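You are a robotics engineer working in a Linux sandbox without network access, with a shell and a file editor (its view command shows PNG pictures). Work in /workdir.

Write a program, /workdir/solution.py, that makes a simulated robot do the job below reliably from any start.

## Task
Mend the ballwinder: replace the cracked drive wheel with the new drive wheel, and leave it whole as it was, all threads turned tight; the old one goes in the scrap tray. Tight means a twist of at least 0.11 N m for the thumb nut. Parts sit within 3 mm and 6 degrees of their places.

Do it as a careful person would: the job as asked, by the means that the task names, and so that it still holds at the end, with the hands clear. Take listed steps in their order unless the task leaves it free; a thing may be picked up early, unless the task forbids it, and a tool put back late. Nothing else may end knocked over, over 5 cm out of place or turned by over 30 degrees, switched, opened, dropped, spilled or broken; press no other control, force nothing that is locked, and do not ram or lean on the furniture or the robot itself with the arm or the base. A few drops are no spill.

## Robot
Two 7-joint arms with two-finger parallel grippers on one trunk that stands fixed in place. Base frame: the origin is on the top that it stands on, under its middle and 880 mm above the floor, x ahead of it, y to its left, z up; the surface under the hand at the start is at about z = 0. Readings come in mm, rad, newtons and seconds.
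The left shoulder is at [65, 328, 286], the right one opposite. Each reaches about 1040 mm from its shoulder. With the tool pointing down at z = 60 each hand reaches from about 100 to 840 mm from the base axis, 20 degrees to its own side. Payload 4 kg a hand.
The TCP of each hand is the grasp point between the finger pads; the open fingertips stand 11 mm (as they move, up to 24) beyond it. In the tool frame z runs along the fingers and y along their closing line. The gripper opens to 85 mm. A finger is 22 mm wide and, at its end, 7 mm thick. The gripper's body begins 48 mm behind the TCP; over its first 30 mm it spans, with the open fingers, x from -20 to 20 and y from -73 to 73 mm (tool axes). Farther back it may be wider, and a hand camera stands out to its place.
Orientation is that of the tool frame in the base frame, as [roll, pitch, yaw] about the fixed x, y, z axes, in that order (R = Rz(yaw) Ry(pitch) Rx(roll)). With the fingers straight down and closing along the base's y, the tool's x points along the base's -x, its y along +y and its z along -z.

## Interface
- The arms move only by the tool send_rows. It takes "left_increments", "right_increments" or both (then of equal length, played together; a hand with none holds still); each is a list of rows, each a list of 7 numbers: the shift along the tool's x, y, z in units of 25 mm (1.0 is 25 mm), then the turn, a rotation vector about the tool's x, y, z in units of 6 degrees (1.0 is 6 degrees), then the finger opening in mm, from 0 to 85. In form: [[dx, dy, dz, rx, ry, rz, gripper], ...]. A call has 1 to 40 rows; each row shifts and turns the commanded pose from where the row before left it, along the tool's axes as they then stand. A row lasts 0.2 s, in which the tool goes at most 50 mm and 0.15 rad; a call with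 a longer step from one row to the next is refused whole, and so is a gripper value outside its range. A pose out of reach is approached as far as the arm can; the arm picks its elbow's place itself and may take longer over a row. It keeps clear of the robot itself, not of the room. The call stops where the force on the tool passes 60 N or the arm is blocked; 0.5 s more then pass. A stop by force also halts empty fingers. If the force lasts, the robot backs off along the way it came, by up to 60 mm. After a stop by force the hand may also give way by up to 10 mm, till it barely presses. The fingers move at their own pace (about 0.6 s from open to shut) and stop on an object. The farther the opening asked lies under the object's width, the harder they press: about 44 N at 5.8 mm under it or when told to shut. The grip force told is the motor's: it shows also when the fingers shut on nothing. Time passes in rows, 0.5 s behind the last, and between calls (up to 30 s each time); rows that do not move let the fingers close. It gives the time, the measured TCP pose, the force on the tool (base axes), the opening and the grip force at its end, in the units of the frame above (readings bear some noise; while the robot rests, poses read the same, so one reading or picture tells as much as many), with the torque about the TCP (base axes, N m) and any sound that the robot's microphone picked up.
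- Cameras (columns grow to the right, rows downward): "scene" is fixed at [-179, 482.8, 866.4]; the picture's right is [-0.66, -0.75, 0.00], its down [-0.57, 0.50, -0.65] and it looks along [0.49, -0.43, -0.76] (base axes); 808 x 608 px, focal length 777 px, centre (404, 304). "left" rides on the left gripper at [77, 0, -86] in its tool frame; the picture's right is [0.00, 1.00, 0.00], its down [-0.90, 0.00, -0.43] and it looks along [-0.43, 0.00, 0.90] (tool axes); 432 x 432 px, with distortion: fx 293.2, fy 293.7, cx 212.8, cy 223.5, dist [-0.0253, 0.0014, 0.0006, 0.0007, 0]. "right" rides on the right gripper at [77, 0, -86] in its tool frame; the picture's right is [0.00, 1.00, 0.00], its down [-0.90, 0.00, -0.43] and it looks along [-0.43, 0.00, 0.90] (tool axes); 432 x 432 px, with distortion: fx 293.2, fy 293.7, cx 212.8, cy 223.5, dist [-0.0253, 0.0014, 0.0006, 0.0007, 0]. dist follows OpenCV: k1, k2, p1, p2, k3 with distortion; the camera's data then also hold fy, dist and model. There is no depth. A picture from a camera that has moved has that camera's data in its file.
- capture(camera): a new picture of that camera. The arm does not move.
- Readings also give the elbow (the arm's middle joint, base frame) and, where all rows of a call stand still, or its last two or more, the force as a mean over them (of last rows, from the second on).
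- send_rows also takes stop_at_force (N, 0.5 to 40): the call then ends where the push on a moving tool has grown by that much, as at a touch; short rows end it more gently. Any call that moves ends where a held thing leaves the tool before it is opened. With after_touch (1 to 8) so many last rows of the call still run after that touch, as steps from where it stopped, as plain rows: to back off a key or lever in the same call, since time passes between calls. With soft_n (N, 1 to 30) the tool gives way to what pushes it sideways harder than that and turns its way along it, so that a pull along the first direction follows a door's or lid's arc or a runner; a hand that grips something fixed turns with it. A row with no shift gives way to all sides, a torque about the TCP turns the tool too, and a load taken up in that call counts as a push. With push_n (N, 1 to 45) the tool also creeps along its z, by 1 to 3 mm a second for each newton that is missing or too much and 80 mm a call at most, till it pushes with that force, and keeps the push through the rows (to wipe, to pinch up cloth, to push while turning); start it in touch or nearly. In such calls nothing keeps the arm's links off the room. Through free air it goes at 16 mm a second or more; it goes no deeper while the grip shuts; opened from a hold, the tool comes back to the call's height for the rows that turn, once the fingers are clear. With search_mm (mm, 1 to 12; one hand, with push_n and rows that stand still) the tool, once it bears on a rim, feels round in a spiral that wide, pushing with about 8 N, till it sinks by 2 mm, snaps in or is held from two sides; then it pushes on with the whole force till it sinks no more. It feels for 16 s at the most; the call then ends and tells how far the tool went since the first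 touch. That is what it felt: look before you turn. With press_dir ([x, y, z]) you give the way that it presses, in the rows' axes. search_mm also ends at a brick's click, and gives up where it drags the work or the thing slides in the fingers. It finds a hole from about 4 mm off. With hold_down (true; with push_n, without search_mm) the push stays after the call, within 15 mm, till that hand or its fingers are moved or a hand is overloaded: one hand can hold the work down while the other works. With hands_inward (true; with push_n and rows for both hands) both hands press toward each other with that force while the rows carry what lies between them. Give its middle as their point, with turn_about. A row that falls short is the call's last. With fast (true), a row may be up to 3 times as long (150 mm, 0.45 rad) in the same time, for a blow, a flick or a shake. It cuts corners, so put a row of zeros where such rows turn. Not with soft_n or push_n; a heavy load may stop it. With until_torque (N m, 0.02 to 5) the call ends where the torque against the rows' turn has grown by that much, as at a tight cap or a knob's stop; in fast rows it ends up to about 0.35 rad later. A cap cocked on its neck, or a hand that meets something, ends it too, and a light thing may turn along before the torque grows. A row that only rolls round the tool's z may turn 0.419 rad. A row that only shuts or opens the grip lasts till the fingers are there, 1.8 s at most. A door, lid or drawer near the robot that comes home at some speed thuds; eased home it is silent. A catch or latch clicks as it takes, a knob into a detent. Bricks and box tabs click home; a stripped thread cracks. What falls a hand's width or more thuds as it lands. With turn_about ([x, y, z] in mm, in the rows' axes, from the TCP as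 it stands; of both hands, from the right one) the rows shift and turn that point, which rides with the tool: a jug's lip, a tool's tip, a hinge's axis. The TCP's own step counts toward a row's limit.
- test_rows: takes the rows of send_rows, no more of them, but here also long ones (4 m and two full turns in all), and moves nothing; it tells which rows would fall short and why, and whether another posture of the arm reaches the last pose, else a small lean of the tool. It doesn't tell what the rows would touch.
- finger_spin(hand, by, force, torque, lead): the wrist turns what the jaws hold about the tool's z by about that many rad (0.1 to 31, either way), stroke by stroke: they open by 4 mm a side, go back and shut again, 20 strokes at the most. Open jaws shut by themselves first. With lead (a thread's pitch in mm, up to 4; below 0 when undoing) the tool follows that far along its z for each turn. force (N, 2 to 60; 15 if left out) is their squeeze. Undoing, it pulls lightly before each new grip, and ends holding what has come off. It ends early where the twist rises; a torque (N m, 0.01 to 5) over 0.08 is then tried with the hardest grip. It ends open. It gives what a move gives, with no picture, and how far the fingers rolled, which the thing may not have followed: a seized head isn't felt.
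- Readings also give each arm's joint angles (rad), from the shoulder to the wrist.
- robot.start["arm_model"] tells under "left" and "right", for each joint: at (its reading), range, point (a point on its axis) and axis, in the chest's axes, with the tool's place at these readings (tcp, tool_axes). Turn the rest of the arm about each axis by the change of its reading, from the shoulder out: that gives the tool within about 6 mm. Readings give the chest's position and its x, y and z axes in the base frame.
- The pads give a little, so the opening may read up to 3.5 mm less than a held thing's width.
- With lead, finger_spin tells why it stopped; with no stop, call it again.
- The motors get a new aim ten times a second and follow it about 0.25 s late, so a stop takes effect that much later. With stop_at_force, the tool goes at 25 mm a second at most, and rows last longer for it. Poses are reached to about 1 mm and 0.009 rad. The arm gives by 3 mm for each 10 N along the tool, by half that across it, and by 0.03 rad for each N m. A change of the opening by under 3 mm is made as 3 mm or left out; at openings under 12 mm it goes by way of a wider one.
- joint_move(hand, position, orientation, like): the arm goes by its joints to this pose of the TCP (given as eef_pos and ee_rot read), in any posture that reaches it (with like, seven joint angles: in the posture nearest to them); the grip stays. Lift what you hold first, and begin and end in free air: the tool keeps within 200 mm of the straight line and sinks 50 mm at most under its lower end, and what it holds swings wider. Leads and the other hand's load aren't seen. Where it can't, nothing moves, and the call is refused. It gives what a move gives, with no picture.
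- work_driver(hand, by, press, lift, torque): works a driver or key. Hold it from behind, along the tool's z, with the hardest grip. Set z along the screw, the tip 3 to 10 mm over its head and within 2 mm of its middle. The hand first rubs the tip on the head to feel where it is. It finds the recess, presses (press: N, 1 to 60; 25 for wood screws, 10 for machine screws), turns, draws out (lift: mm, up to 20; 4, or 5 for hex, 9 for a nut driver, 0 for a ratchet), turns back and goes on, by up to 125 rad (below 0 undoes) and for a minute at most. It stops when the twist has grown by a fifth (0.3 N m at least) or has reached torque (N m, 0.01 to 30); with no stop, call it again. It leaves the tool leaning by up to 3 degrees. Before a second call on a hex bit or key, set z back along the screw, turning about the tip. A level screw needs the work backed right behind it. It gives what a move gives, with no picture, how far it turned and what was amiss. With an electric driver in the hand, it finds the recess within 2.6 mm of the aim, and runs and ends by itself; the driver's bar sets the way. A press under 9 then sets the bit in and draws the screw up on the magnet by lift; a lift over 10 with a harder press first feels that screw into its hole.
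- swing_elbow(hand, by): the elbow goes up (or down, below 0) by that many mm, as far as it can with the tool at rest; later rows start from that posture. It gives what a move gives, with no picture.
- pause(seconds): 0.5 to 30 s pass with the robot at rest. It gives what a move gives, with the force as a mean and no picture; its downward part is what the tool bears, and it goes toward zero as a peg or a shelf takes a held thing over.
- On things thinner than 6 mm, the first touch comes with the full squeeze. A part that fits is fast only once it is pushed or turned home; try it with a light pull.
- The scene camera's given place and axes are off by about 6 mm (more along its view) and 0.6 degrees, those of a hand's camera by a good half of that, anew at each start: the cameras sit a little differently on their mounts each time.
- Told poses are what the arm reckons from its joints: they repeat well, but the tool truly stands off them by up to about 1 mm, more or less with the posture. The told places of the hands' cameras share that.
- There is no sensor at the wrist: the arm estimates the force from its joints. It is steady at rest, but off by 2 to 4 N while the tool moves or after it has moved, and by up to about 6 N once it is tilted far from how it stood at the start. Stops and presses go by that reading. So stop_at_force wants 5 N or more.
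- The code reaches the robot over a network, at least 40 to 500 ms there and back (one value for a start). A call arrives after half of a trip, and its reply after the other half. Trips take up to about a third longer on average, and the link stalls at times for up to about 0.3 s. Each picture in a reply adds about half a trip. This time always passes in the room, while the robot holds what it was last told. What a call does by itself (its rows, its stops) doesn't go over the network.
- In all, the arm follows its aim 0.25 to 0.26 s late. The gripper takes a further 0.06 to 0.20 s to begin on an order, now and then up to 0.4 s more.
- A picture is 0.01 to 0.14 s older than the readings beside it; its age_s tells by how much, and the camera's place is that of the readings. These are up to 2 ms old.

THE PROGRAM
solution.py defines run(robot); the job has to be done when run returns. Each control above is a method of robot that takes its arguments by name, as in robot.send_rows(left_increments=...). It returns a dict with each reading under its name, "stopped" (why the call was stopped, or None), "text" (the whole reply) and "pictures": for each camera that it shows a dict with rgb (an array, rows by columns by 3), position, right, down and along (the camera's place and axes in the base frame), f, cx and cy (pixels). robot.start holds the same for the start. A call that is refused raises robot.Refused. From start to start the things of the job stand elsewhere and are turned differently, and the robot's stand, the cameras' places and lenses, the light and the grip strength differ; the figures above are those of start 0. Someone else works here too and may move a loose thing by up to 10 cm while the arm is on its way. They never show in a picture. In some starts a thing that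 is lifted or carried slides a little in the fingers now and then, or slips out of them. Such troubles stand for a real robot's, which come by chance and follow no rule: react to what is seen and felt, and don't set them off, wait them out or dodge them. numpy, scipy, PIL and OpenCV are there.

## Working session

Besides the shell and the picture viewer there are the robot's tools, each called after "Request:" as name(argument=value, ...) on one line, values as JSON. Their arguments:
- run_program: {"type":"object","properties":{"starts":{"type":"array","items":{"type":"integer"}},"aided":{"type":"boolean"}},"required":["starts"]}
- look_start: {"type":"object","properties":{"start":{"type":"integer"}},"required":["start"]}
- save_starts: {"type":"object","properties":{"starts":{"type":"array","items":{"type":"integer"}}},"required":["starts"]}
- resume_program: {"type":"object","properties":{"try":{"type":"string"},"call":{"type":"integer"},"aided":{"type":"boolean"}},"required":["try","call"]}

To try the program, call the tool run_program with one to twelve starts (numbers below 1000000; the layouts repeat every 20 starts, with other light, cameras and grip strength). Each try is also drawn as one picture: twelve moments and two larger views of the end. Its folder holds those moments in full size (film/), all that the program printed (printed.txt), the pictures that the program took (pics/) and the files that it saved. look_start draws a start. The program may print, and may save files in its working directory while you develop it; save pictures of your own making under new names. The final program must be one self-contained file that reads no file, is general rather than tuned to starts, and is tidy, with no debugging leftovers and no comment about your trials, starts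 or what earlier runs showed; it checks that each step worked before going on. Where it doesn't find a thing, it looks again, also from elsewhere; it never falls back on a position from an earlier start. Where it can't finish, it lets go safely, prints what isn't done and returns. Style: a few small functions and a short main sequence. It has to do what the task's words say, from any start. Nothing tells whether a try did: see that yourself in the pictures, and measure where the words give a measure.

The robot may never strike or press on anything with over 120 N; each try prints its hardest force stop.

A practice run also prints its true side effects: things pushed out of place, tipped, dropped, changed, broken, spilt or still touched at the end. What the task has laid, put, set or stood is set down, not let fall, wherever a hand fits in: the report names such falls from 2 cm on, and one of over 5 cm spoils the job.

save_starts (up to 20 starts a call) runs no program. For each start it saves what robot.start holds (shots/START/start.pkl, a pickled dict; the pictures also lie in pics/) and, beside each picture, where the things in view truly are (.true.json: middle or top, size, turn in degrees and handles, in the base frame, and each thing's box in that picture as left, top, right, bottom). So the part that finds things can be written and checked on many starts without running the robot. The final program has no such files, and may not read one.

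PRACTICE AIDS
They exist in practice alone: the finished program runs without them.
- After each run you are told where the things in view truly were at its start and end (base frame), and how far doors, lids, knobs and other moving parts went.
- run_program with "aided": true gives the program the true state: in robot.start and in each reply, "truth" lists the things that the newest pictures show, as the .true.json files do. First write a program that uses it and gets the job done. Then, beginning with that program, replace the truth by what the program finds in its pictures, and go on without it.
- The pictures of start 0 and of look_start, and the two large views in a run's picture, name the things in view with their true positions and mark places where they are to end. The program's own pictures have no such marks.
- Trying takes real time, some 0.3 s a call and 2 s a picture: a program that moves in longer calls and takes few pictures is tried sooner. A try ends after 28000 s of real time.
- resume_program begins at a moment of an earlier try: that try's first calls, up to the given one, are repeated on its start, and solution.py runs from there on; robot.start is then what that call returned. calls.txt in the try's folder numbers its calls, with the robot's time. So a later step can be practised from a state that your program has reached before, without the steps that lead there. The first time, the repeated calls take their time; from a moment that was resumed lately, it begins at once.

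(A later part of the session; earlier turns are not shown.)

View /workdir/m333.png

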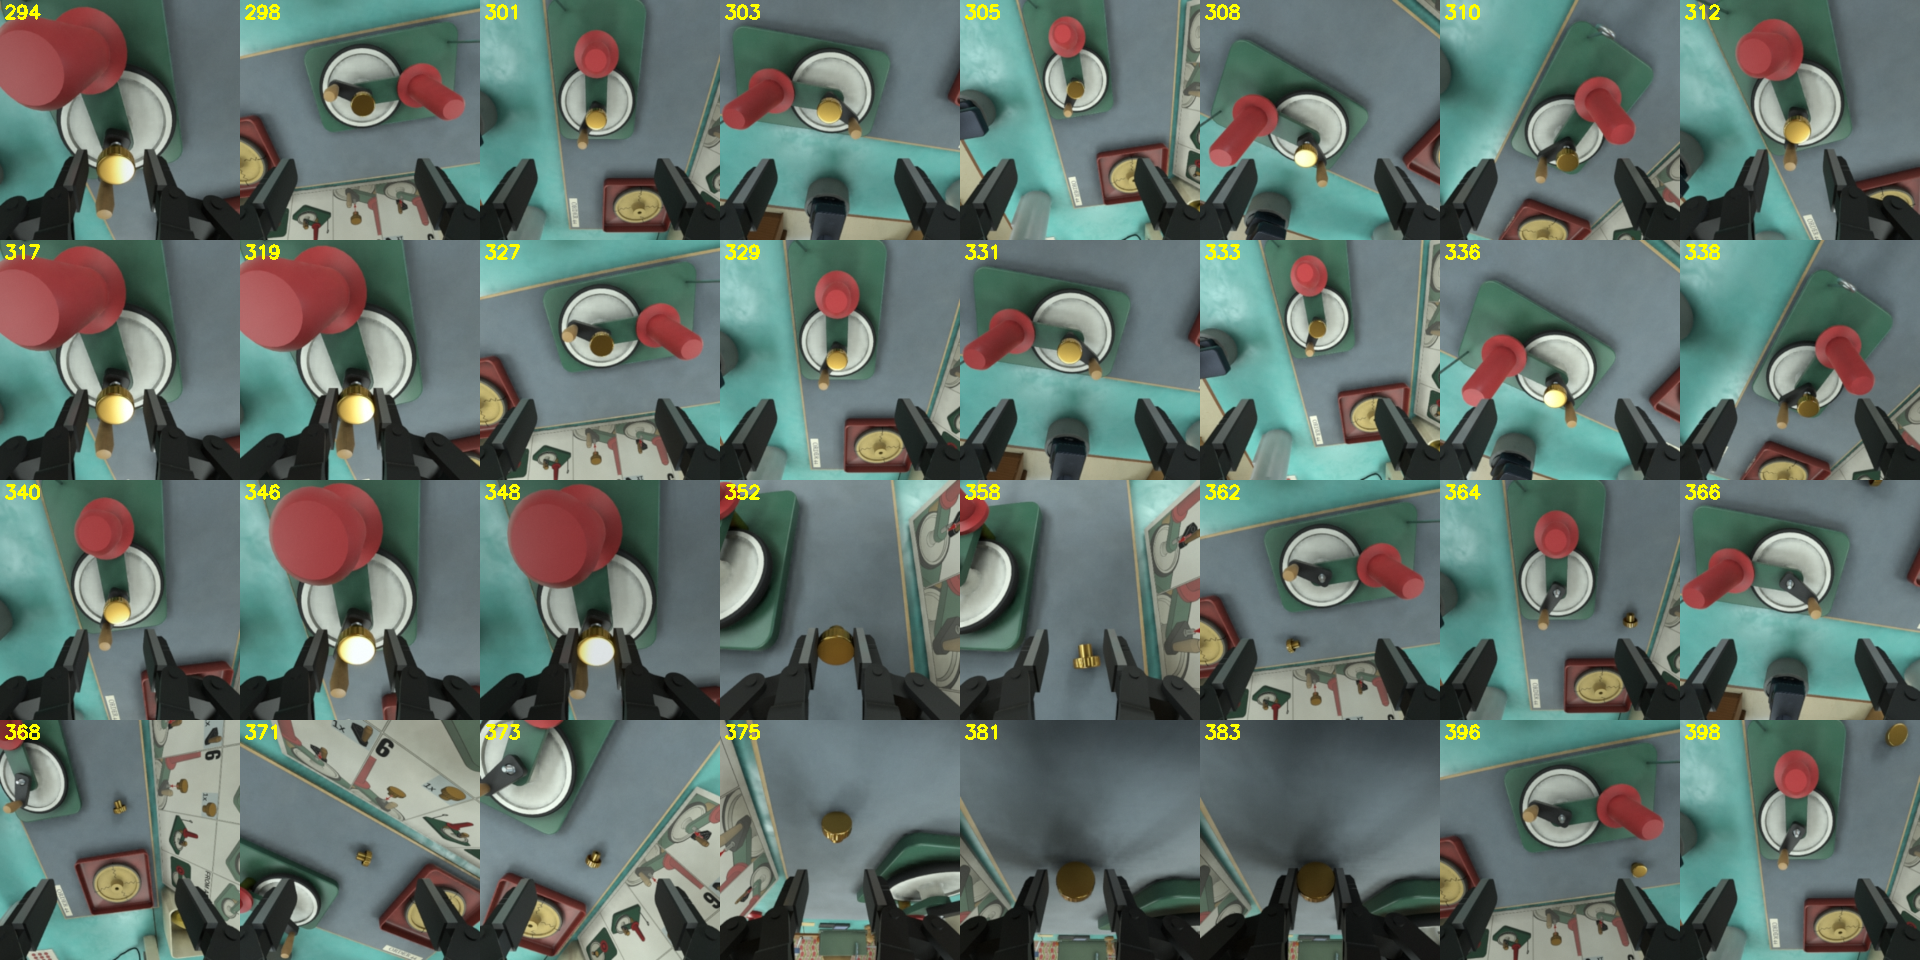

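View /workdir/mend.png

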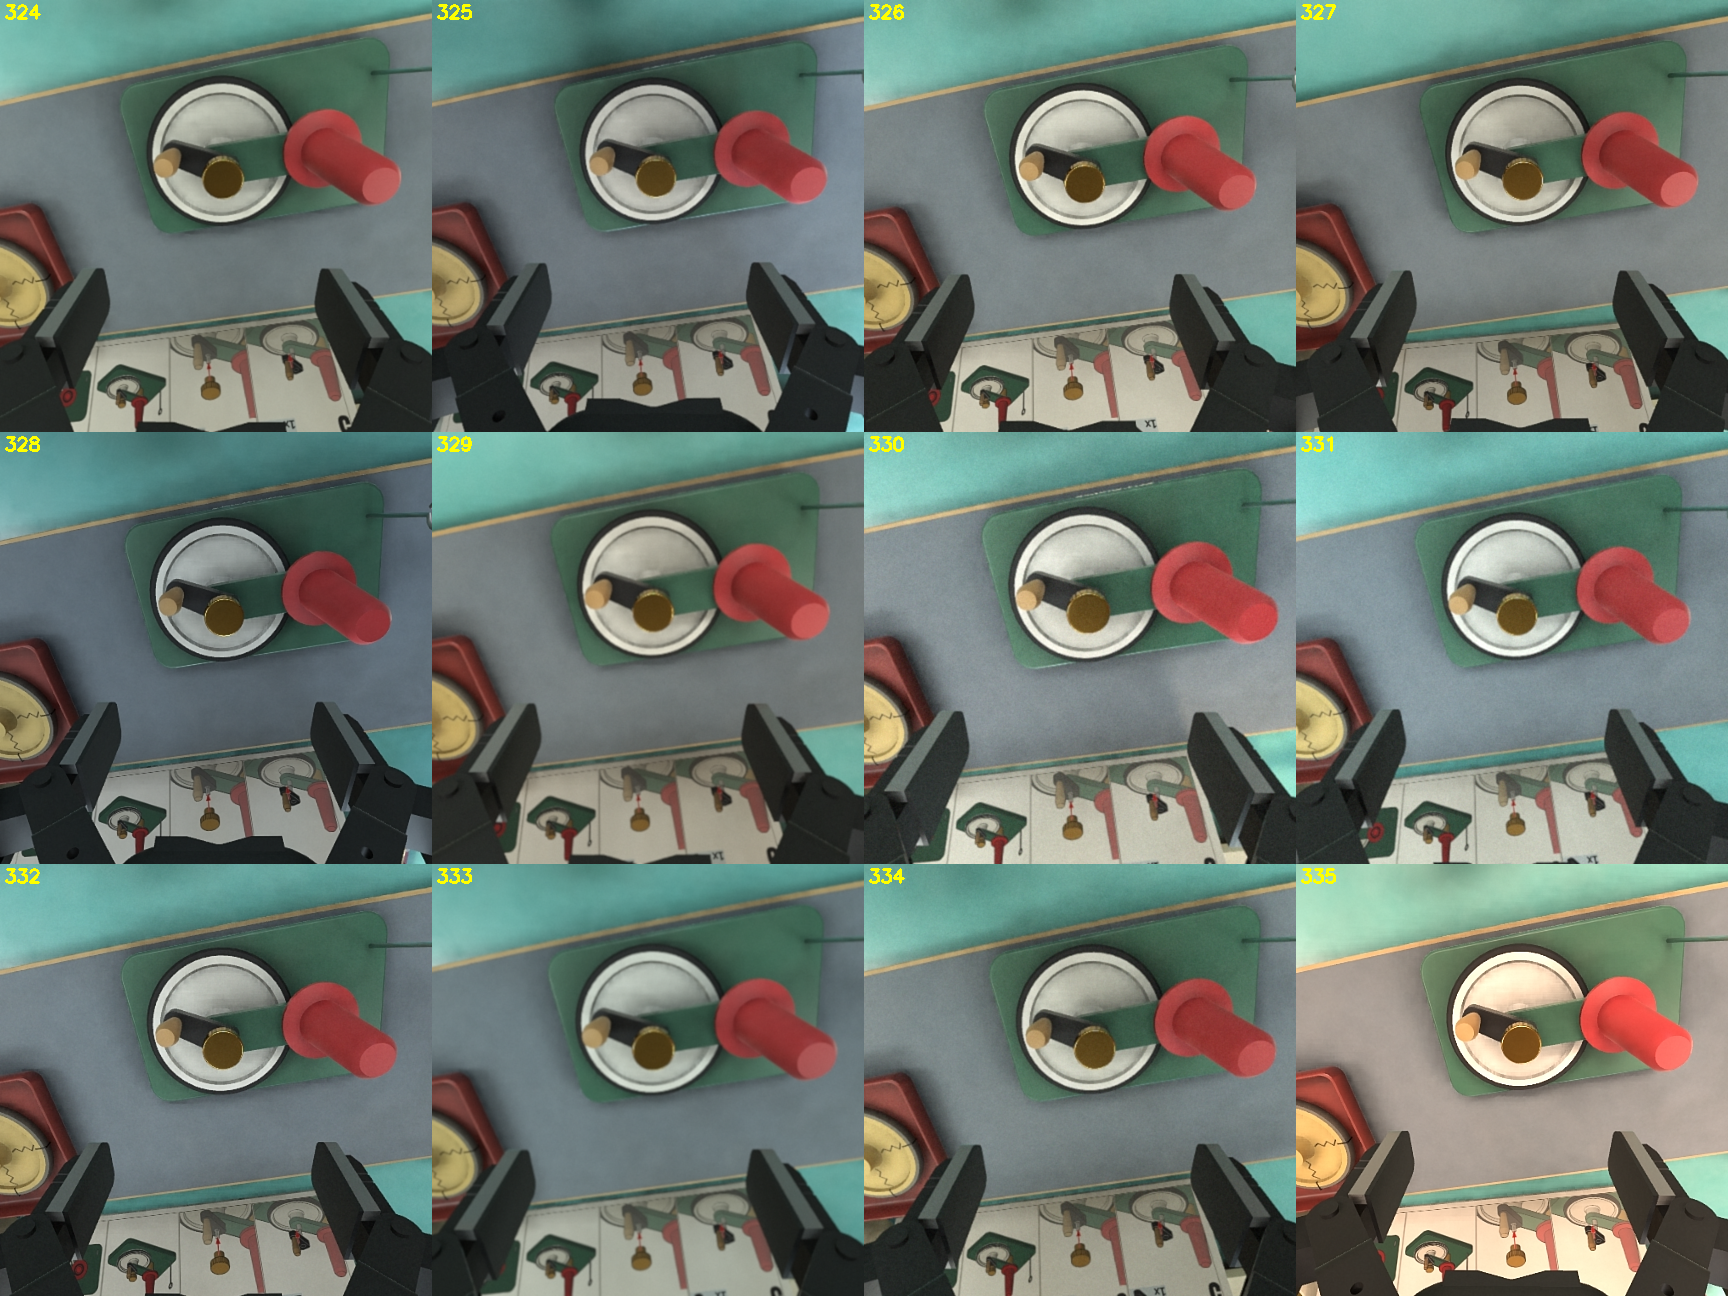

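Request:
run_program(starts=[336,337,338,339,340,341,342,343])

```text
start 336: the program ran to its end; ended at 580 s after 369 calls; force stops 0; side effects: none; picture: runs/038_start336/film.png
truly, at the start (base frame, mm): drive wheel middle [330.0, 335.0, 25.0], turned -131.0 degrees; winder bridge middle [254.0, 68.0, 69.0], turned -90.0 degrees; winder crank middle [246.0, 14.0, 99.0], turned -120.0 degrees; winder cone middle [254.0, 107.0, 119.0], turned -90.0 degrees; thumb nut middle [254.0, 30.0, 99.0], turned -90.0 degrees; cracked drive wheel middle [254.0, 30.0, 51.0], turned -90.0 degrees; scrap tray top [360.0, -255.0, 16.0], turned -90.0 degrees; leaflet middle [602.0, -70.0, 133.0], turned -91.0 degrees; scrap tray middle [360.0, -255.0, 25.0], turned -90.0 degrees; winder repair board middle [320.0, 65.0, 6.0], turned -90.0 degrees; ballwinder base middle [254.0, 65.0, 71.0], turned -90.0 degrees; yellow t-shirt middle [589.0, -387.0, 38.0], its own corners (two of the hem, then the upper outer ends) [[508.0, -396.0, 6.0], [573.0, -382.0, 6.0], [638.0, -486.0, 6.0], [532.0, -320.0, 6.0]], the middle of its top edge [669.0, -409.0, 6.0], 19% lying open; paste dauber middle [500.0, 320.0, 30.0], turned 90.0 degrees; sewing basket middle [580.0, -402.0, 45.0], turned -90.0 degrees
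truly, at the end (base frame, mm): drive wheel middle [254.0, 30.0, 51.0], turned 168.0 degrees; winder bridge middle [254.0, 69.0, 69.0], turned -90.0 degrees; winder crank middle [246.0, 14.0, 99.0], turned -119.0 degrees; winder cone middle [254.0, 107.0, 119.0], turned -91.0 degrees; thumb nut middle [254.0, 30.0, 99.0], turned 62.0 degrees; cracked drive wheel middle [361.0, -256.0, 29.0], turned -138.0 degrees; scrap tray top [360.0, -255.0, 16.0], turned -90.0 degrees; ballwinder base middle [254.0, 65.0, 71.0], turned -90.0 degrees; winder repair board middle [320.0, 65.0, 6.0], turned -90.0 degrees; paste pot middle [510.0, 400.0, 15.0], turned -90.0 degrees; paste dauber middle [500.0, 320.0, 30.0], turned 90.0 degrees; scrap tray middle [360.0, -255.0, 25.0], turned -90.0 degrees; leaflet middle [602.0, -70.0, 133.0], turned -91.0 degrees; ink pad middle [299.0, 710.0, 8.0], turned -90.0 degrees; pattern weight middle [620.0, 470.0, 23.0], turned 90.0 degrees; repair ticket middle [430.0, 710.0, 1.0], turned -90.0 degrees
truly, parts that move: packing table top center drawer slides from 0 (shut) to 288 (open) mm: 0 at the start, 0 to 0 on the way, 0 at the end; card embosser roller turns from 0 (shut) to 360 (open) degrees: 0 at the start, 0 to 0 on the way, 0 at the end; card embosser roller yoke slides from 0 (shut) to 4 (open) mm: 0 at the start, 0 to 0 on the way, 0 at the end; card embosser lower roller turns from 0 (shut) to 360 (open) degrees: 0 at the start, 0 to 0 on the way, 0 at the end
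The new wheel is in, the winder is whole and the cracked wheel lies in the scrap tray.

start 337: the program ran to its end; ended at 875 s after 461 calls; force stops 0; side effects: none; picture: runs/038_start337/film.png
truly, at the start (base frame, mm): drive wheel middle [357.0, 321.0, 25.0], turned 150.0 degrees; winder bridge middle [254.0, 68.0, 69.0], turned -90.0 degrees; winder crank middle [246.0, 14.0, 99.0], turned -120.0 degrees; winder cone middle [254.0, 107.0, 119.0], turned -90.0 degrees; thumb nut middle [254.0, 30.0, 99.0], turned -90.0 degrees; cracked drive wheel middle [254.0, 30.0, 51.0], turned -90.0 degrees; scrap tray top [360.0, -255.0, 16.0], turned -90.0 degrees; leaflet middle [580.0, -78.0, 133.0], turned -90.0 degrees; paste dauber middle [500.0, 320.0, 30.0], turned 90.0 degrees; paste pot middle [510.0, 400.0, 15.0], turned -90.0 degrees; scrap tray middle [360.0, -255.0, 25.0], turned -90.0 degrees; pattern weight middle [620.0, 470.0, 23.0], turned 90.0 degrees; card embosser crank middle [790.0, 288.0, 115.0], turned to 0.0 degrees (shut 0.0, open 360.0); pattern weight middle [620.0, 550.0, 23.0], turned 90.0 degrees; winder repair board middle [320.0, 65.0, 6.0], turned -90.0 degrees; ballwinder base middle [254.0, 65.0, 71.0], turned -90.0 degrees
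truly, at the end (base frame, mm): drive wheel middle [254.0, 30.0, 51.0], turned 85.0 degrees; winder bridge middle [254.0, 68.0, 69.0], turned -90.0 degrees; winder crank middle [246.0, 14.0, 99.0], turned -120.0 degrees; winder cone middle [254.0, 107.0, 119.0], turned -87.0 degrees; thumb nut middle [254.0, 30.0, 99.0], turned 67.0 degrees; cracked drive wheel middle [361.0, -256.0, 29.0], turned -138.0 degrees; scrap tray top [360.0, -255.0, 16.0], turned -90.0 degrees; ballwinder base middle [254.0, 65.0, 71.0], turned -90.0 degrees; winder repair board middle [320.0, 65.0, 6.0], turned -90.0 degrees; paste pot middle [510.0, 400.0, 15.0], turned -90.0 degrees; paste dauber middle [500.0, 320.0, 30.0], turned 90.0 degrees; scrap tray middle [360.0, -255.0, 25.0], turned -90.0 degrees; leaflet middle [580.0, -78.0, 133.0], turned -90.0 degrees; ink pad middle [299.0, 710.0, 8.0], turned -90.0 degrees; pattern weight middle [620.0, 470.0, 23.0], turned 90.0 degrees; repair ticket middle [430.0, 710.0, 1.0], turned -90.0 degrees
truly, parts that move: card embosser crank turns from 0 (shut) to 360 (open) degrees: 0 at the start, 0 to 0 on the way, 0 at the end; packing table top center drawer slides from 0 (shut) to 288 (open) mm: 0 at the start, 0 to 0 on the way, 0 at the end; card embosser roller turns from 0 (shut) to 360 (open) degrees: 0 at the start, 0 to 0 on the way, 0 at the end; card embosser roller yoke slides from 0 (shut) to 4 (open) mm: 0 at the start, 0 to 0 on the way, 0 at the end; card embosser lower roller turns from 0 (shut) to 360 (open) degrees: 0 at the start, 0 to 0 on the way, 0 at the end
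Once more: the new wheel slipped out of the fingers.
Once more: the new wheel was not where it had been.
Once more: the crank has swung in the fingers.
The new wheel is in, the winder is whole and the cracked wheel lies in the scrap tray.

start 338: the program ran to its end; ended at 682 s after 384 calls; force stops 0; side effects: none; picture: runs/038_start338/film.png
truly, at the start (base frame, mm): drive wheel middle [290.0, 306.0, 25.0], turned -70.0 degrees; winder bridge middle [254.0, 68.0, 69.0], turned -90.0 degrees; winder crank middle [246.0, 14.0, 99.0], turned -120.0 degrees; winder cone middle [254.0, 107.0, 119.0], turned -90.0 degrees; thumb nut middle [254.0, 30.0, 99.0], turned -90.0 degrees; cracked drive wheel middle [254.0, 30.0, 51.0], turned -90.0 degrees; scrap tray top [360.0, -255.0, 16.0], turned -90.0 degrees; paste dauber middle [500.0, 320.0, 30.0], turned 90.0 degrees; paste pot middle [510.0, 400.0, 15.0], turned -90.0 degrees; leaflet middle [580.0, -78.0, 133.0], turned -90.0 degrees; pattern weight middle [620.0, 470.0, 23.0], turned 90.0 degrees; card embosser crank middle [790.0, 288.0, 115.0], turned to 0.0 degrees (shut 0.0, open 360.0); scrap tray middle [360.0, -255.0, 25.0], turned -90.0 degrees; ballwinder base middle [254.0, 65.0, 71.0], turned -90.0 degrees; winder repair board middle [320.0, 65.0, 6.0], turned -90.0 degrees; pattern weight middle [620.0, 550.0, 23.0], turned 90.0 degrees
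truly, at the end (base frame, mm): drive wheel middle [254.0, 30.0, 51.0], turned -122.0 degrees; winder bridge middle [254.0, 69.0, 69.0], turned -90.0 degrees; winder crank middle [246.0, 14.0, 99.0], turned -120.0 degrees; winder cone middle [254.0, 107.0, 119.0], turned -88.0 degrees; thumb nut middle [254.0, 30.0, 99.0], turned 74.0 degrees; cracked drive wheel middle [360.0, -255.0, 29.0], turned -138.0 degrees; ballwinder base middle [254.0, 65.0, 71.0], turned -90.0 degrees; winder repair board middle [320.0, 65.0, 6.0], turned -90.0 degrees; paste pot middle [510.0, 400.0, 15.0], turned -90.0 degrees; paste dauber middle [500.0, 320.0, 30.0], turned 90.0 degrees; leaflet middle [580.0, -78.0, 133.0], turned -90.0 degrees; scrap tray middle [360.0, -255.0, 25.0], turned -90.0 degrees; pattern weight middle [620.0, 470.0, 23.0], turned 90.0 degrees
truly, parts that move: card embosser crank turns from 0 (shut) to 360 (open) degrees: 0 at the start, 0 to 0 on the way, 0 at the end; card embosser roller turns from 0 (shut) to 360 (open) degrees: 0 at the start, 0 to 0 on the way, 0 at the end; card embosser roller yoke slides from 0 (shut) to 4 (open) mm: 0 at the start, 0 to 0 on the way, 0 at the end; card embosser lower roller turns from 0 (shut) to 360 (open) degrees: 0 at the start, 0 to 0 on the way, 0 at the end
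The new wheel is in, the winder is whole and the cracked wheel lies in the scrap tray.

start 339: the program ran to its end; ended at 623 s after 371 calls; force stops 0; side effects: none; picture: runs/038_start339/film.png
truly, at the start (base frame, mm): drive wheel middle [275.0, 293.0, 25.0], turned 153.0 degrees; winder bridge middle [254.0, 68.0, 69.0], turned -90.0 degrees; winder crank middle [246.0, 14.0, 99.0], turned -120.0 degrees; winder cone middle [254.0, 107.0, 119.0], turned -90.0 degrees; thumb nut middle [254.0, 30.0, 99.0], turned -90.0 degrees; cracked drive wheel middle [254.0, 30.0, 51.0], turned -90.0 degrees; scrap tray top [360.0, -255.0, 16.0], turned -90.0 degrees; leaflet middle [580.0, -78.0, 133.0], turned -90.0 degrees; scrap tray middle [360.0, -255.0, 25.0], turned -90.0 degrees; ballwinder base middle [254.0, 65.0, 71.0], turned -90.0 degrees; winder repair board middle [320.0, 65.0, 6.0], turned -90.0 degrees; paste dauber middle [500.0, 320.0, 30.0], turned 90.0 degrees; yellow t-shirt middle [589.0, -387.0, 38.0], its own corners (two of the hem, then the upper outer ends) [[508.0, -396.0, 6.0], [573.0, -382.0, 6.0], [638.0, -486.0, 6.0], [532.0, -320.0, 6.0]], the middle of its top edge [669.0, -409.0, 6.0], 19% lying open; sewing basket middle [580.0, -402.0, 45.0], turned -90.0 degrees
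truly, at the end (base frame, mm): drive wheel middle [254.0, 30.0, 51.0], turned 105.0 degrees; winder bridge middle [254.0, 69.0, 69.0], turned -90.0 degrees; winder crank middle [245.0, 14.0, 99.0], turned -121.0 degrees; winder cone middle [254.0, 107.0, 119.0], turned -86.0 degrees; thumb nut middle [254.0, 30.0, 99.0], turned 92.0 degrees; cracked drive wheel middle [360.0, -255.0, 29.0], turned -139.0 degrees; ballwinder base middle [254.0, 65.0, 71.0], turned -90.0 degrees; winder repair board middle [320.0, 65.0, 6.0], turned -90.0 degrees; paste pot middle [510.0, 400.0, 15.0], turned -90.0 degrees; paste dauber middle [500.0, 320.0, 30.0], turned 90.0 degrees; leaflet middle [580.0, -78.0, 133.0], turned -90.0 degrees; scrap tray middle [360.0, -255.0, 25.0], turned -90.0 degrees; pattern weight middle [620.0, 470.0, 23.0], turned 90.0 degrees; ink pad middle [299.0, 710.0, 8.0], turned -90.0 degrees
truly, parts that move: card embosser roller turns from 0 (shut) to 360 (open) degrees: 0 at the start, 0 to 0 on the way, 0 at the end; card embosser roller yoke slides from 0 (shut) to 4 (open) mm: 0 at the start, 0 to 0 on the way, 0 at the end; card embosser lower roller turns from 0 (shut) to 360 (open) degrees: 0 at the start, 0 to 0 on the way, 0 at the end
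The new wheel is in, the winder is whole and the cracked wheel lies in the scrap tray.

start 340: the program ran to its end; ended at 614 s after 380 calls; force stops 0; side effects: none; picture: runs/038_start340/film.png
truly, at the start (base frame, mm): drive wheel middle [307.0, 340.0, 25.0], turned -8.0 degrees; winder bridge middle [254.0, 118.0, 69.0], turned -90.0 degrees; winder crank middle [246.0, 64.0, 99.0], turned -120.0 degrees; winder cone middle [254.0, 157.0, 119.0], turned -90.0 degrees; thumb nut middle [254.0, 80.0, 99.0], turned -90.0 degrees; cracked drive wheel middle [254.0, 80.0, 51.0], turned -90.0 degrees; scrap tray top [360.0, -205.0, 16.0], turned -90.0 degrees; leaflet middle [580.0, -28.0, 133.0], turned -90.0 degrees; paste dauber middle [500.0, 370.0, 30.0], turned 90.0 degrees; paste pot middle [510.0, 450.0, 15.0], turned -90.0 degrees; scrap tray middle [360.0, -205.0, 25.0], turned -90.0 degrees; winder repair board middle [320.0, 115.0, 6.0], turned -90.0 degrees; ballwinder base middle [254.0, 115.0, 71.0], turned -90.0 degrees; pattern weight middle [620.0, 520.0, 23.0], turned 90.0 degrees; pattern weight middle [620.0, 600.0, 23.0], turned 90.0 degrees; card embosser crank middle [790.0, 338.0, 115.0], turned to 0.0 degrees (shut 0.0, open 360.0)
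truly, at the end (base frame, mm): drive wheel middle [254.0, 79.0, 51.0], turned -63.0 degrees; winder bridge middle [254.0, 118.0, 69.0], turned -90.0 degrees; winder crank middle [246.0, 64.0, 99.0], turned -119.0 degrees; winder cone middle [254.0, 156.0, 119.0], turned -89.0 degrees; thumb nut middle [254.0, 80.0, 99.0], turned 72.0 degrees; cracked drive wheel middle [359.0, -206.0, 29.0], turned -131.0 degrees; ballwinder base middle [254.0, 115.0, 71.0], turned -90.0 degrees; winder repair board middle [320.0, 115.0, 6.0], turned -90.0 degrees; paste dauber middle [500.0, 370.0, 30.0], turned 90.0 degrees; paste pot middle [510.0, 450.0, 15.0], turned -90.0 degrees; leaflet middle [580.0, -28.0, 133.0], turned -90.0 degrees; scrap tray middle [360.0, -205.0, 25.0], turned -90.0 degrees
truly, parts that move: card embosser crank turns from 0 (shut) to 360 (open) degrees: 0 at the start, 0 to 0 on the way, 0 at the end; card embosser pressure lever turns from -40 (shut) to 10 (open) degrees: -40 at the start, -40 to -40 on the way, -40 at the end; card embosser lower roller turns from 0 (shut) to 360 (open) degrees: 0 at the start, 0 to 0 on the way, 0 at the end; card embosser roller turns from 0 (shut) to 360 (open) degrees: 0 at the start, 0 to 0 on the way, 0 at the end; card embosser roller yoke slides from 0 (shut) to 4 (open) mm: 0 at the start, 0 to 0 on the way, 0 at the end
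The new wheel is in, the winder is whole and the cracked wheel lies in the scrap tray.

start 341: the program ran to its end; ended at 632 s after 368 calls; force stops 0; side effects: none; picture: runs/038_start341/film.png
truly, at the start (base frame, mm): drive wheel middle [266.0, 378.0, 25.0], turned 161.0 degrees; winder bridge middle [204.0, 168.0, 69.0], turned -90.0 degrees; winder crank middle [196.0, 114.0, 99.0], turned -120.0 degrees; winder cone middle [204.0, 207.0, 119.0], turned -90.0 degrees; thumb nut middle [204.0, 130.0, 99.0], turned -90.0 degrees; cracked drive wheel middle [204.0, 130.0, 51.0], turned -90.0 degrees; scrap tray top [310.0, -155.0, 16.0], turned -90.0 degrees; leaflet middle [536.0, 30.0, 133.0], turned -88.0 degrees; winder repair board middle [270.0, 165.0, 6.0], turned -90.0 degrees; scrap tray middle [310.0, -155.0, 25.0], turned -90.0 degrees; ballwinder base middle [204.0, 165.0, 71.0], turned -90.0 degrees; paste pot middle [460.0, 500.0, 15.0], turned -90.0 degrees; paste dauber middle [450.0, 420.0, 30.0], turned 90.0 degrees; pattern weight middle [570.0, 570.0, 23.0], turned 90.0 degrees
truly, at the end (base frame, mm): drive wheel middle [204.0, 130.0, 51.0], turned 96.0 degrees; winder bridge middle [204.0, 169.0, 69.0], turned -90.0 degrees; winder crank middle [196.0, 114.0, 99.0], turned -119.0 degrees; winder cone middle [204.0, 207.0, 119.0], turned -91.0 degrees; thumb nut middle [204.0, 130.0, 99.0], turned 67.0 degrees; cracked drive wheel middle [311.0, -155.0, 29.0], turned -128.0 degrees; scrap tray top [310.0, -155.0, 16.0], turned -90.0 degrees; ballwinder base middle [204.0, 165.0, 71.0], turned -90.0 degrees; winder repair board middle [270.0, 165.0, 6.0], turned -90.0 degrees; paste dauber middle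 [450.0, 420.0, 30.0], turned 90.0 degrees; paste pot middle [460.0, 500.0, 15.0], turned -90.0 degrees; scrap tray middle [310.0, -155.0, 25.0], turned -90.0 degrees; leaflet middle [536.0, 30.0, 133.0], turned -88.0 degrees; pattern weight middle [570.0, 570.0, 23.0], turned 90.0 degrees; card embosser crank middle [740.0, 388.0, 115.0], turned to 0.0 degrees (shut 0.0, open 360.0)
truly, parts that move: card embosser roller turns from 0 (shut) to 360 (open) degrees: 0 at the start, 0 to 0 on the way, 0 at the end; card embosser roller yoke slides from 0 (shut) to 4 (open) mm: 0 at the start, 0 to 0 on the way, 0 at the end; card embosser lower roller turns from 0 (shut) to 360 (open) degrees: 0 at the start, 0 to 0 on the way, 0 at the end; card embosser crank turns from 0 (shut) to 360 (open) degrees: 0 at the start, 0 to 0 on the way, 0 at the end
The new wheel is in, the winder is whole and the cracked wheel lies in the scrap tray.

start 342: the program ran to its end; ended at 671 s after 421 calls; force stops 0; side effects: none; picture: runs/038_start342/film.png
truly, at the start (base frame, mm): drive wheel middle [348.0, 255.0, 25.0], turned -34.0 degrees; winder bridge middle [254.0, -32.0, 69.0], turned -90.0 degrees; winder crank middle [246.0, -86.0, 99.0], turned -120.0 degrees; winder cone middle [254.0, 7.0, 119.0], turned -90.0 degrees; thumb nut middle [254.0, -70.0, 99.0], turned -90.0 degrees; cracked drive wheel middle [254.0, -70.0, 51.0], turned -90.0 degrees; scrap tray top [360.0, -355.0, 16.0], turned -90.0 degrees; paste dauber middle [500.0, 220.0, 30.0], turned 90.0 degrees; winder repair board middle [320.0, -35.0, 6.0], turned -90.0 degrees; scrap tray middle [360.0, -355.0, 25.0], turned -90.0 degrees; paste pot middle [510.0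, 300.0, 15.0], turned -90.0 degrees; ballwinder base middle [254.0, -35.0, 71.0], turned -90.0 degrees; leaflet middle [580.0, -178.0, 133.0], turned -90.0 degrees; card embosser roller yoke middle [790.0, 50.0, 91.0], slid to 0.0 (shut 0.0, open 4.0); card embosser crank middle [790.0, 188.0, 115.0], turned to 0.0 degrees (shut 0.0, open 360.0); card embosser roller middle [790.0, 50.0, 66.0], turned to 0.0 degrees (shut 0.0, open 360.0)
truly, at the end (base frame, mm): drive wheel middle [254.0, -70.0, 51.0], turned -82.0 degrees; winder bridge middle [254.0, -33.0, 69.0], turned -90.0 degrees; winder crank middle [246.0, -87.0, 99.0], turned -119.0 degrees; winder cone middle [254.0, 6.0, 119.0], turned -92.0 degrees; thumb nut middle [254.0, -71.0, 99.0], turned 98.0 degrees; cracked drive wheel middle [361.0, -355.0, 29.0], turned -148.0 degrees; ballwinder base middle [254.0, -36.0, 71.0], turned -90.0 degrees; winder repair board middle [320.0, -35.0, 6.0], turned -90.0 degrees; paste pot middle [510.0, 300.0, 15.0], turned -90.0 degrees; scrap tray middle [360.0, -355.0, 25.0], turned -90.0 degrees; leaflet middle [580.0, -178.0, 133.0], turned -90.0 degrees; paste dauber middle [500.0, 220.0, 30.0], turned 90.0 degrees; pattern weight middle [620.0, 450.0, 23.0], turned 90.0 degrees; pattern weight middle [620.0, 370.0, 23.0], turned 90.0 degrees
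truly, parts that move: card embosser roller yoke slides from 0 (shut) to 4 (open) mm: 0 at the start, 0 to 0 on the way, 0 at the end; card embosser crank turns from 0 (shut) to 360 (open) degrees: 0 at the start, 0 to 0 on the way, 0 at the end; card embosser roller turns from 0 (shut) to 360 (open) degrees: 0 at the start, 0 to 0 on the way, 0 at the end; card embosser lower roller turns from 0 (shut) to 360 (open) degrees: 0 at the start, 0 to 0 on the way, 0 at the end
Once more: the winder is not seen where it stood.
Not sure that the new wheel sits as it should.
The new wheel is in, the winder is whole and the cracked wheel lies in the scrap tray.

start 343: the program ran to its end; ended at 568 s after 377 calls; force stops 0; side effects: none; picture: runs/038_start343/film.png
truly, at the start (base frame, mm): drive wheel middle [275.0, 257.0, 25.0], turned -153.0 degrees; winder bridge middle [254.0, 18.0, 69.0], turned -90.0 degrees; winder crank middle [246.0, -36.0, 99.0], turned -120.0 degrees; winder cone middle [254.0, 57.0, 119.0], turned -90.0 degrees; thumb nut middle [254.0, -20.0, 99.0], turned -90.0 degrees; cracked drive wheel middle [254.0, -20.0, 51.0], turned -90.0 degrees; scrap tray top [360.0, -305.0, 16.0], turned -90.0 degrees; leaflet middle [580.0, -128.0, 133.0], turned -90.0 degrees; scrap tray middle [360.0, -305.0, 25.0], turned -90.0 degrees; winder repair board middle [320.0, 15.0, 6.0], turned -90.0 degrees; ballwinder base middle [254.0, 15.0, 71.0], turned -90.0 degrees; paste dauber middle [500.0, 270.0, 30.0], turned 90.0 degrees; yellow t-shirt middle [589.0, -438.0, 38.0], its own corners (two of the hem, then the upper outer ends) [[507.0, -446.0, 6.0], [573.0, -433.0, 6.0], [637.0, -536.0, 6.0], [531.0, -370.0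, 6.0]], the middle of its top edge [669.0, -459.0, 6.0], 19% lying open; paste pot middle [510.0, 350.0, 15.0], turned -90.0 degrees; sewing basket middle [580.0, -452.0, 45.0], turned -90.0 degrees
truly, at the end (base frame, mm): drive wheel middle [254.0, -20.0, 51.0], turned 165.0 degrees; winder bridge middle [254.0, 18.0, 69.0], turned -90.0 degrees; winder crank middle [246.0, -36.0, 99.0], turned -120.0 degrees; winder cone middle [254.0, 56.0, 119.0], turned -87.0 degrees; thumb nut middle [254.0, -20.0, 99.0], turned 51.0 degrees; cracked drive wheel middle [360.0, -305.0, 29.0], turned -144.0 degrees; scrap tray top [360.0, -305.0, 16.0], turned -90.0 degrees; ballwinder base middle [254.0, 15.0, 71.0], turned -90.0 degrees; winder repair board middle [320.0, 15.0, 6.0], turned -90.0 degrees; paste pot middle [510.0, 350.0, 15.0], turned -90.0 degrees; paste dauber middle [500.0, 270.0, 30.0], turned 90.0 degrees; ink pad middle [300.0, 660.0, 8.0], turned -90.0 degrees; scrap tray middle [360.0, -305.0, 25.0], turned -90.0 degrees; leaflet middle [580.0, -128.0, 133.0], turned -90.0 degrees; repair ticket middle [430.0, 660.0, 1.0], turned -90.0 degrees; pattern weight middle [620.0, 420.0, 23.0], turned 90.0 degrees
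truly, parts that move: packing table top center drawer slides from 0 (shut) to 288 (open) mm: 0 at the start, 0 to 0 on the way, 0 at the end; card embosser roller turns from 0 (shut) to 360 (open) degrees: 0 at the start, 0 to 0 on the way, 0 at the end; card embosser lower roller turns from 0 (shut) to 360 (open) degrees: 0 at the start, 0 to 0 on the way, 0 at the end
The new wheel is in, the winder is whole and the cracked wheel lies in the scrap tray.
```

```bash
cd /workdir && md5sum solution.py locked_037.py && python3 - <<'E'
import glob,cv2,numpy as np
ims=[]
for f in sorted(glob.glob('/workdir/runs/038_start342/pics/*right.png'))[-4:]:
    im=cv2.imread(f); cv2.putText(im,'342 '+f.split('/')[-1][:3],(4,18),0,0.6,(0,255,255),2); ims.append(im)
for d in sorted(glob.glob('/workdir/runs/038_start*')):
    im=cv2.imread(sorted(glob.glob(d+'/pics/*right.png'))[-3]); cv2.putText(im,d[-3:],(4,18),0,0.6,(0,255,255),2); ims.append(im)
cv2.imwrite('/workdir/mend.png',np.vstack([np.hstack(ims[i:i+4]) for i in range(0,12,4)]))
E
grep -c "Once more" runs/03[78]_*/printed.txt
```

```text
5096fabf1244779e03a4baecde28faac  solution.py
5096fabf1244779e03a4baecde28faac  locked_037.py
runs/037_start324/printed.txt:1
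runs/037_start325/printed.txt:0
runs/037_start326/printed.txt:1
runs/037_start327/printed.txt:0
runs/037_start328/printed.txt:1
runs/037_start329/printed.txt:0
runs/037_start330/printed.txt:0
runs/037_start331/printed.txt:2
runs/037_start332/printed.txt:4
runs/037_start333/printed.txt:5
runs/037_start334/printed.txt:1
runs/037_start335/printed.txt:0
runs/038_start336/printed.txt:0
runs/038_start337/printed.txt:3
runs/038_start338/printed.txt:0
runs/038_start339/printed.txt:0
runs/038_start340/printed.txt:0
runs/038_start341/printed.txt:0
runs/038_start342/printed.txt:1
runs/038_start343/printed.txt:0
```

View /workdir/mend.png

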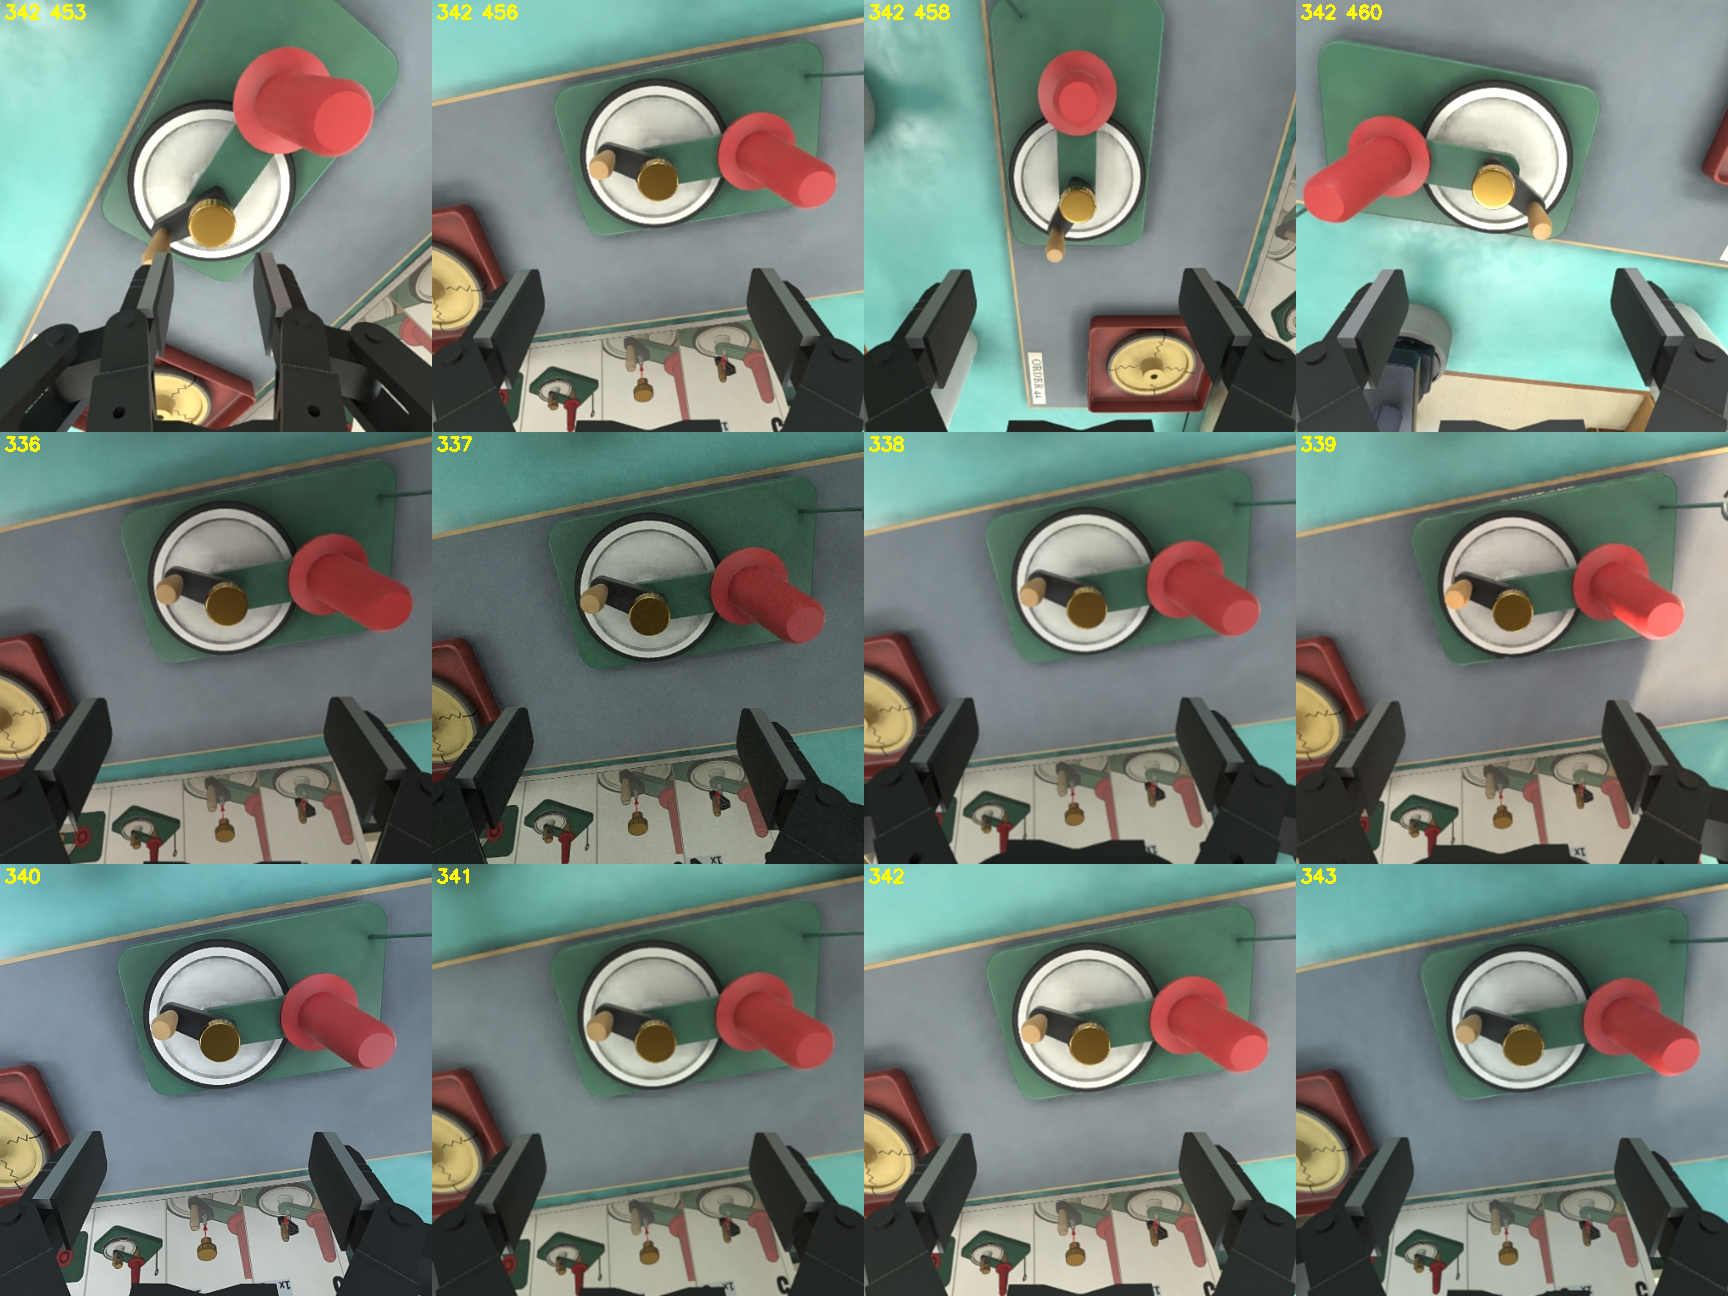

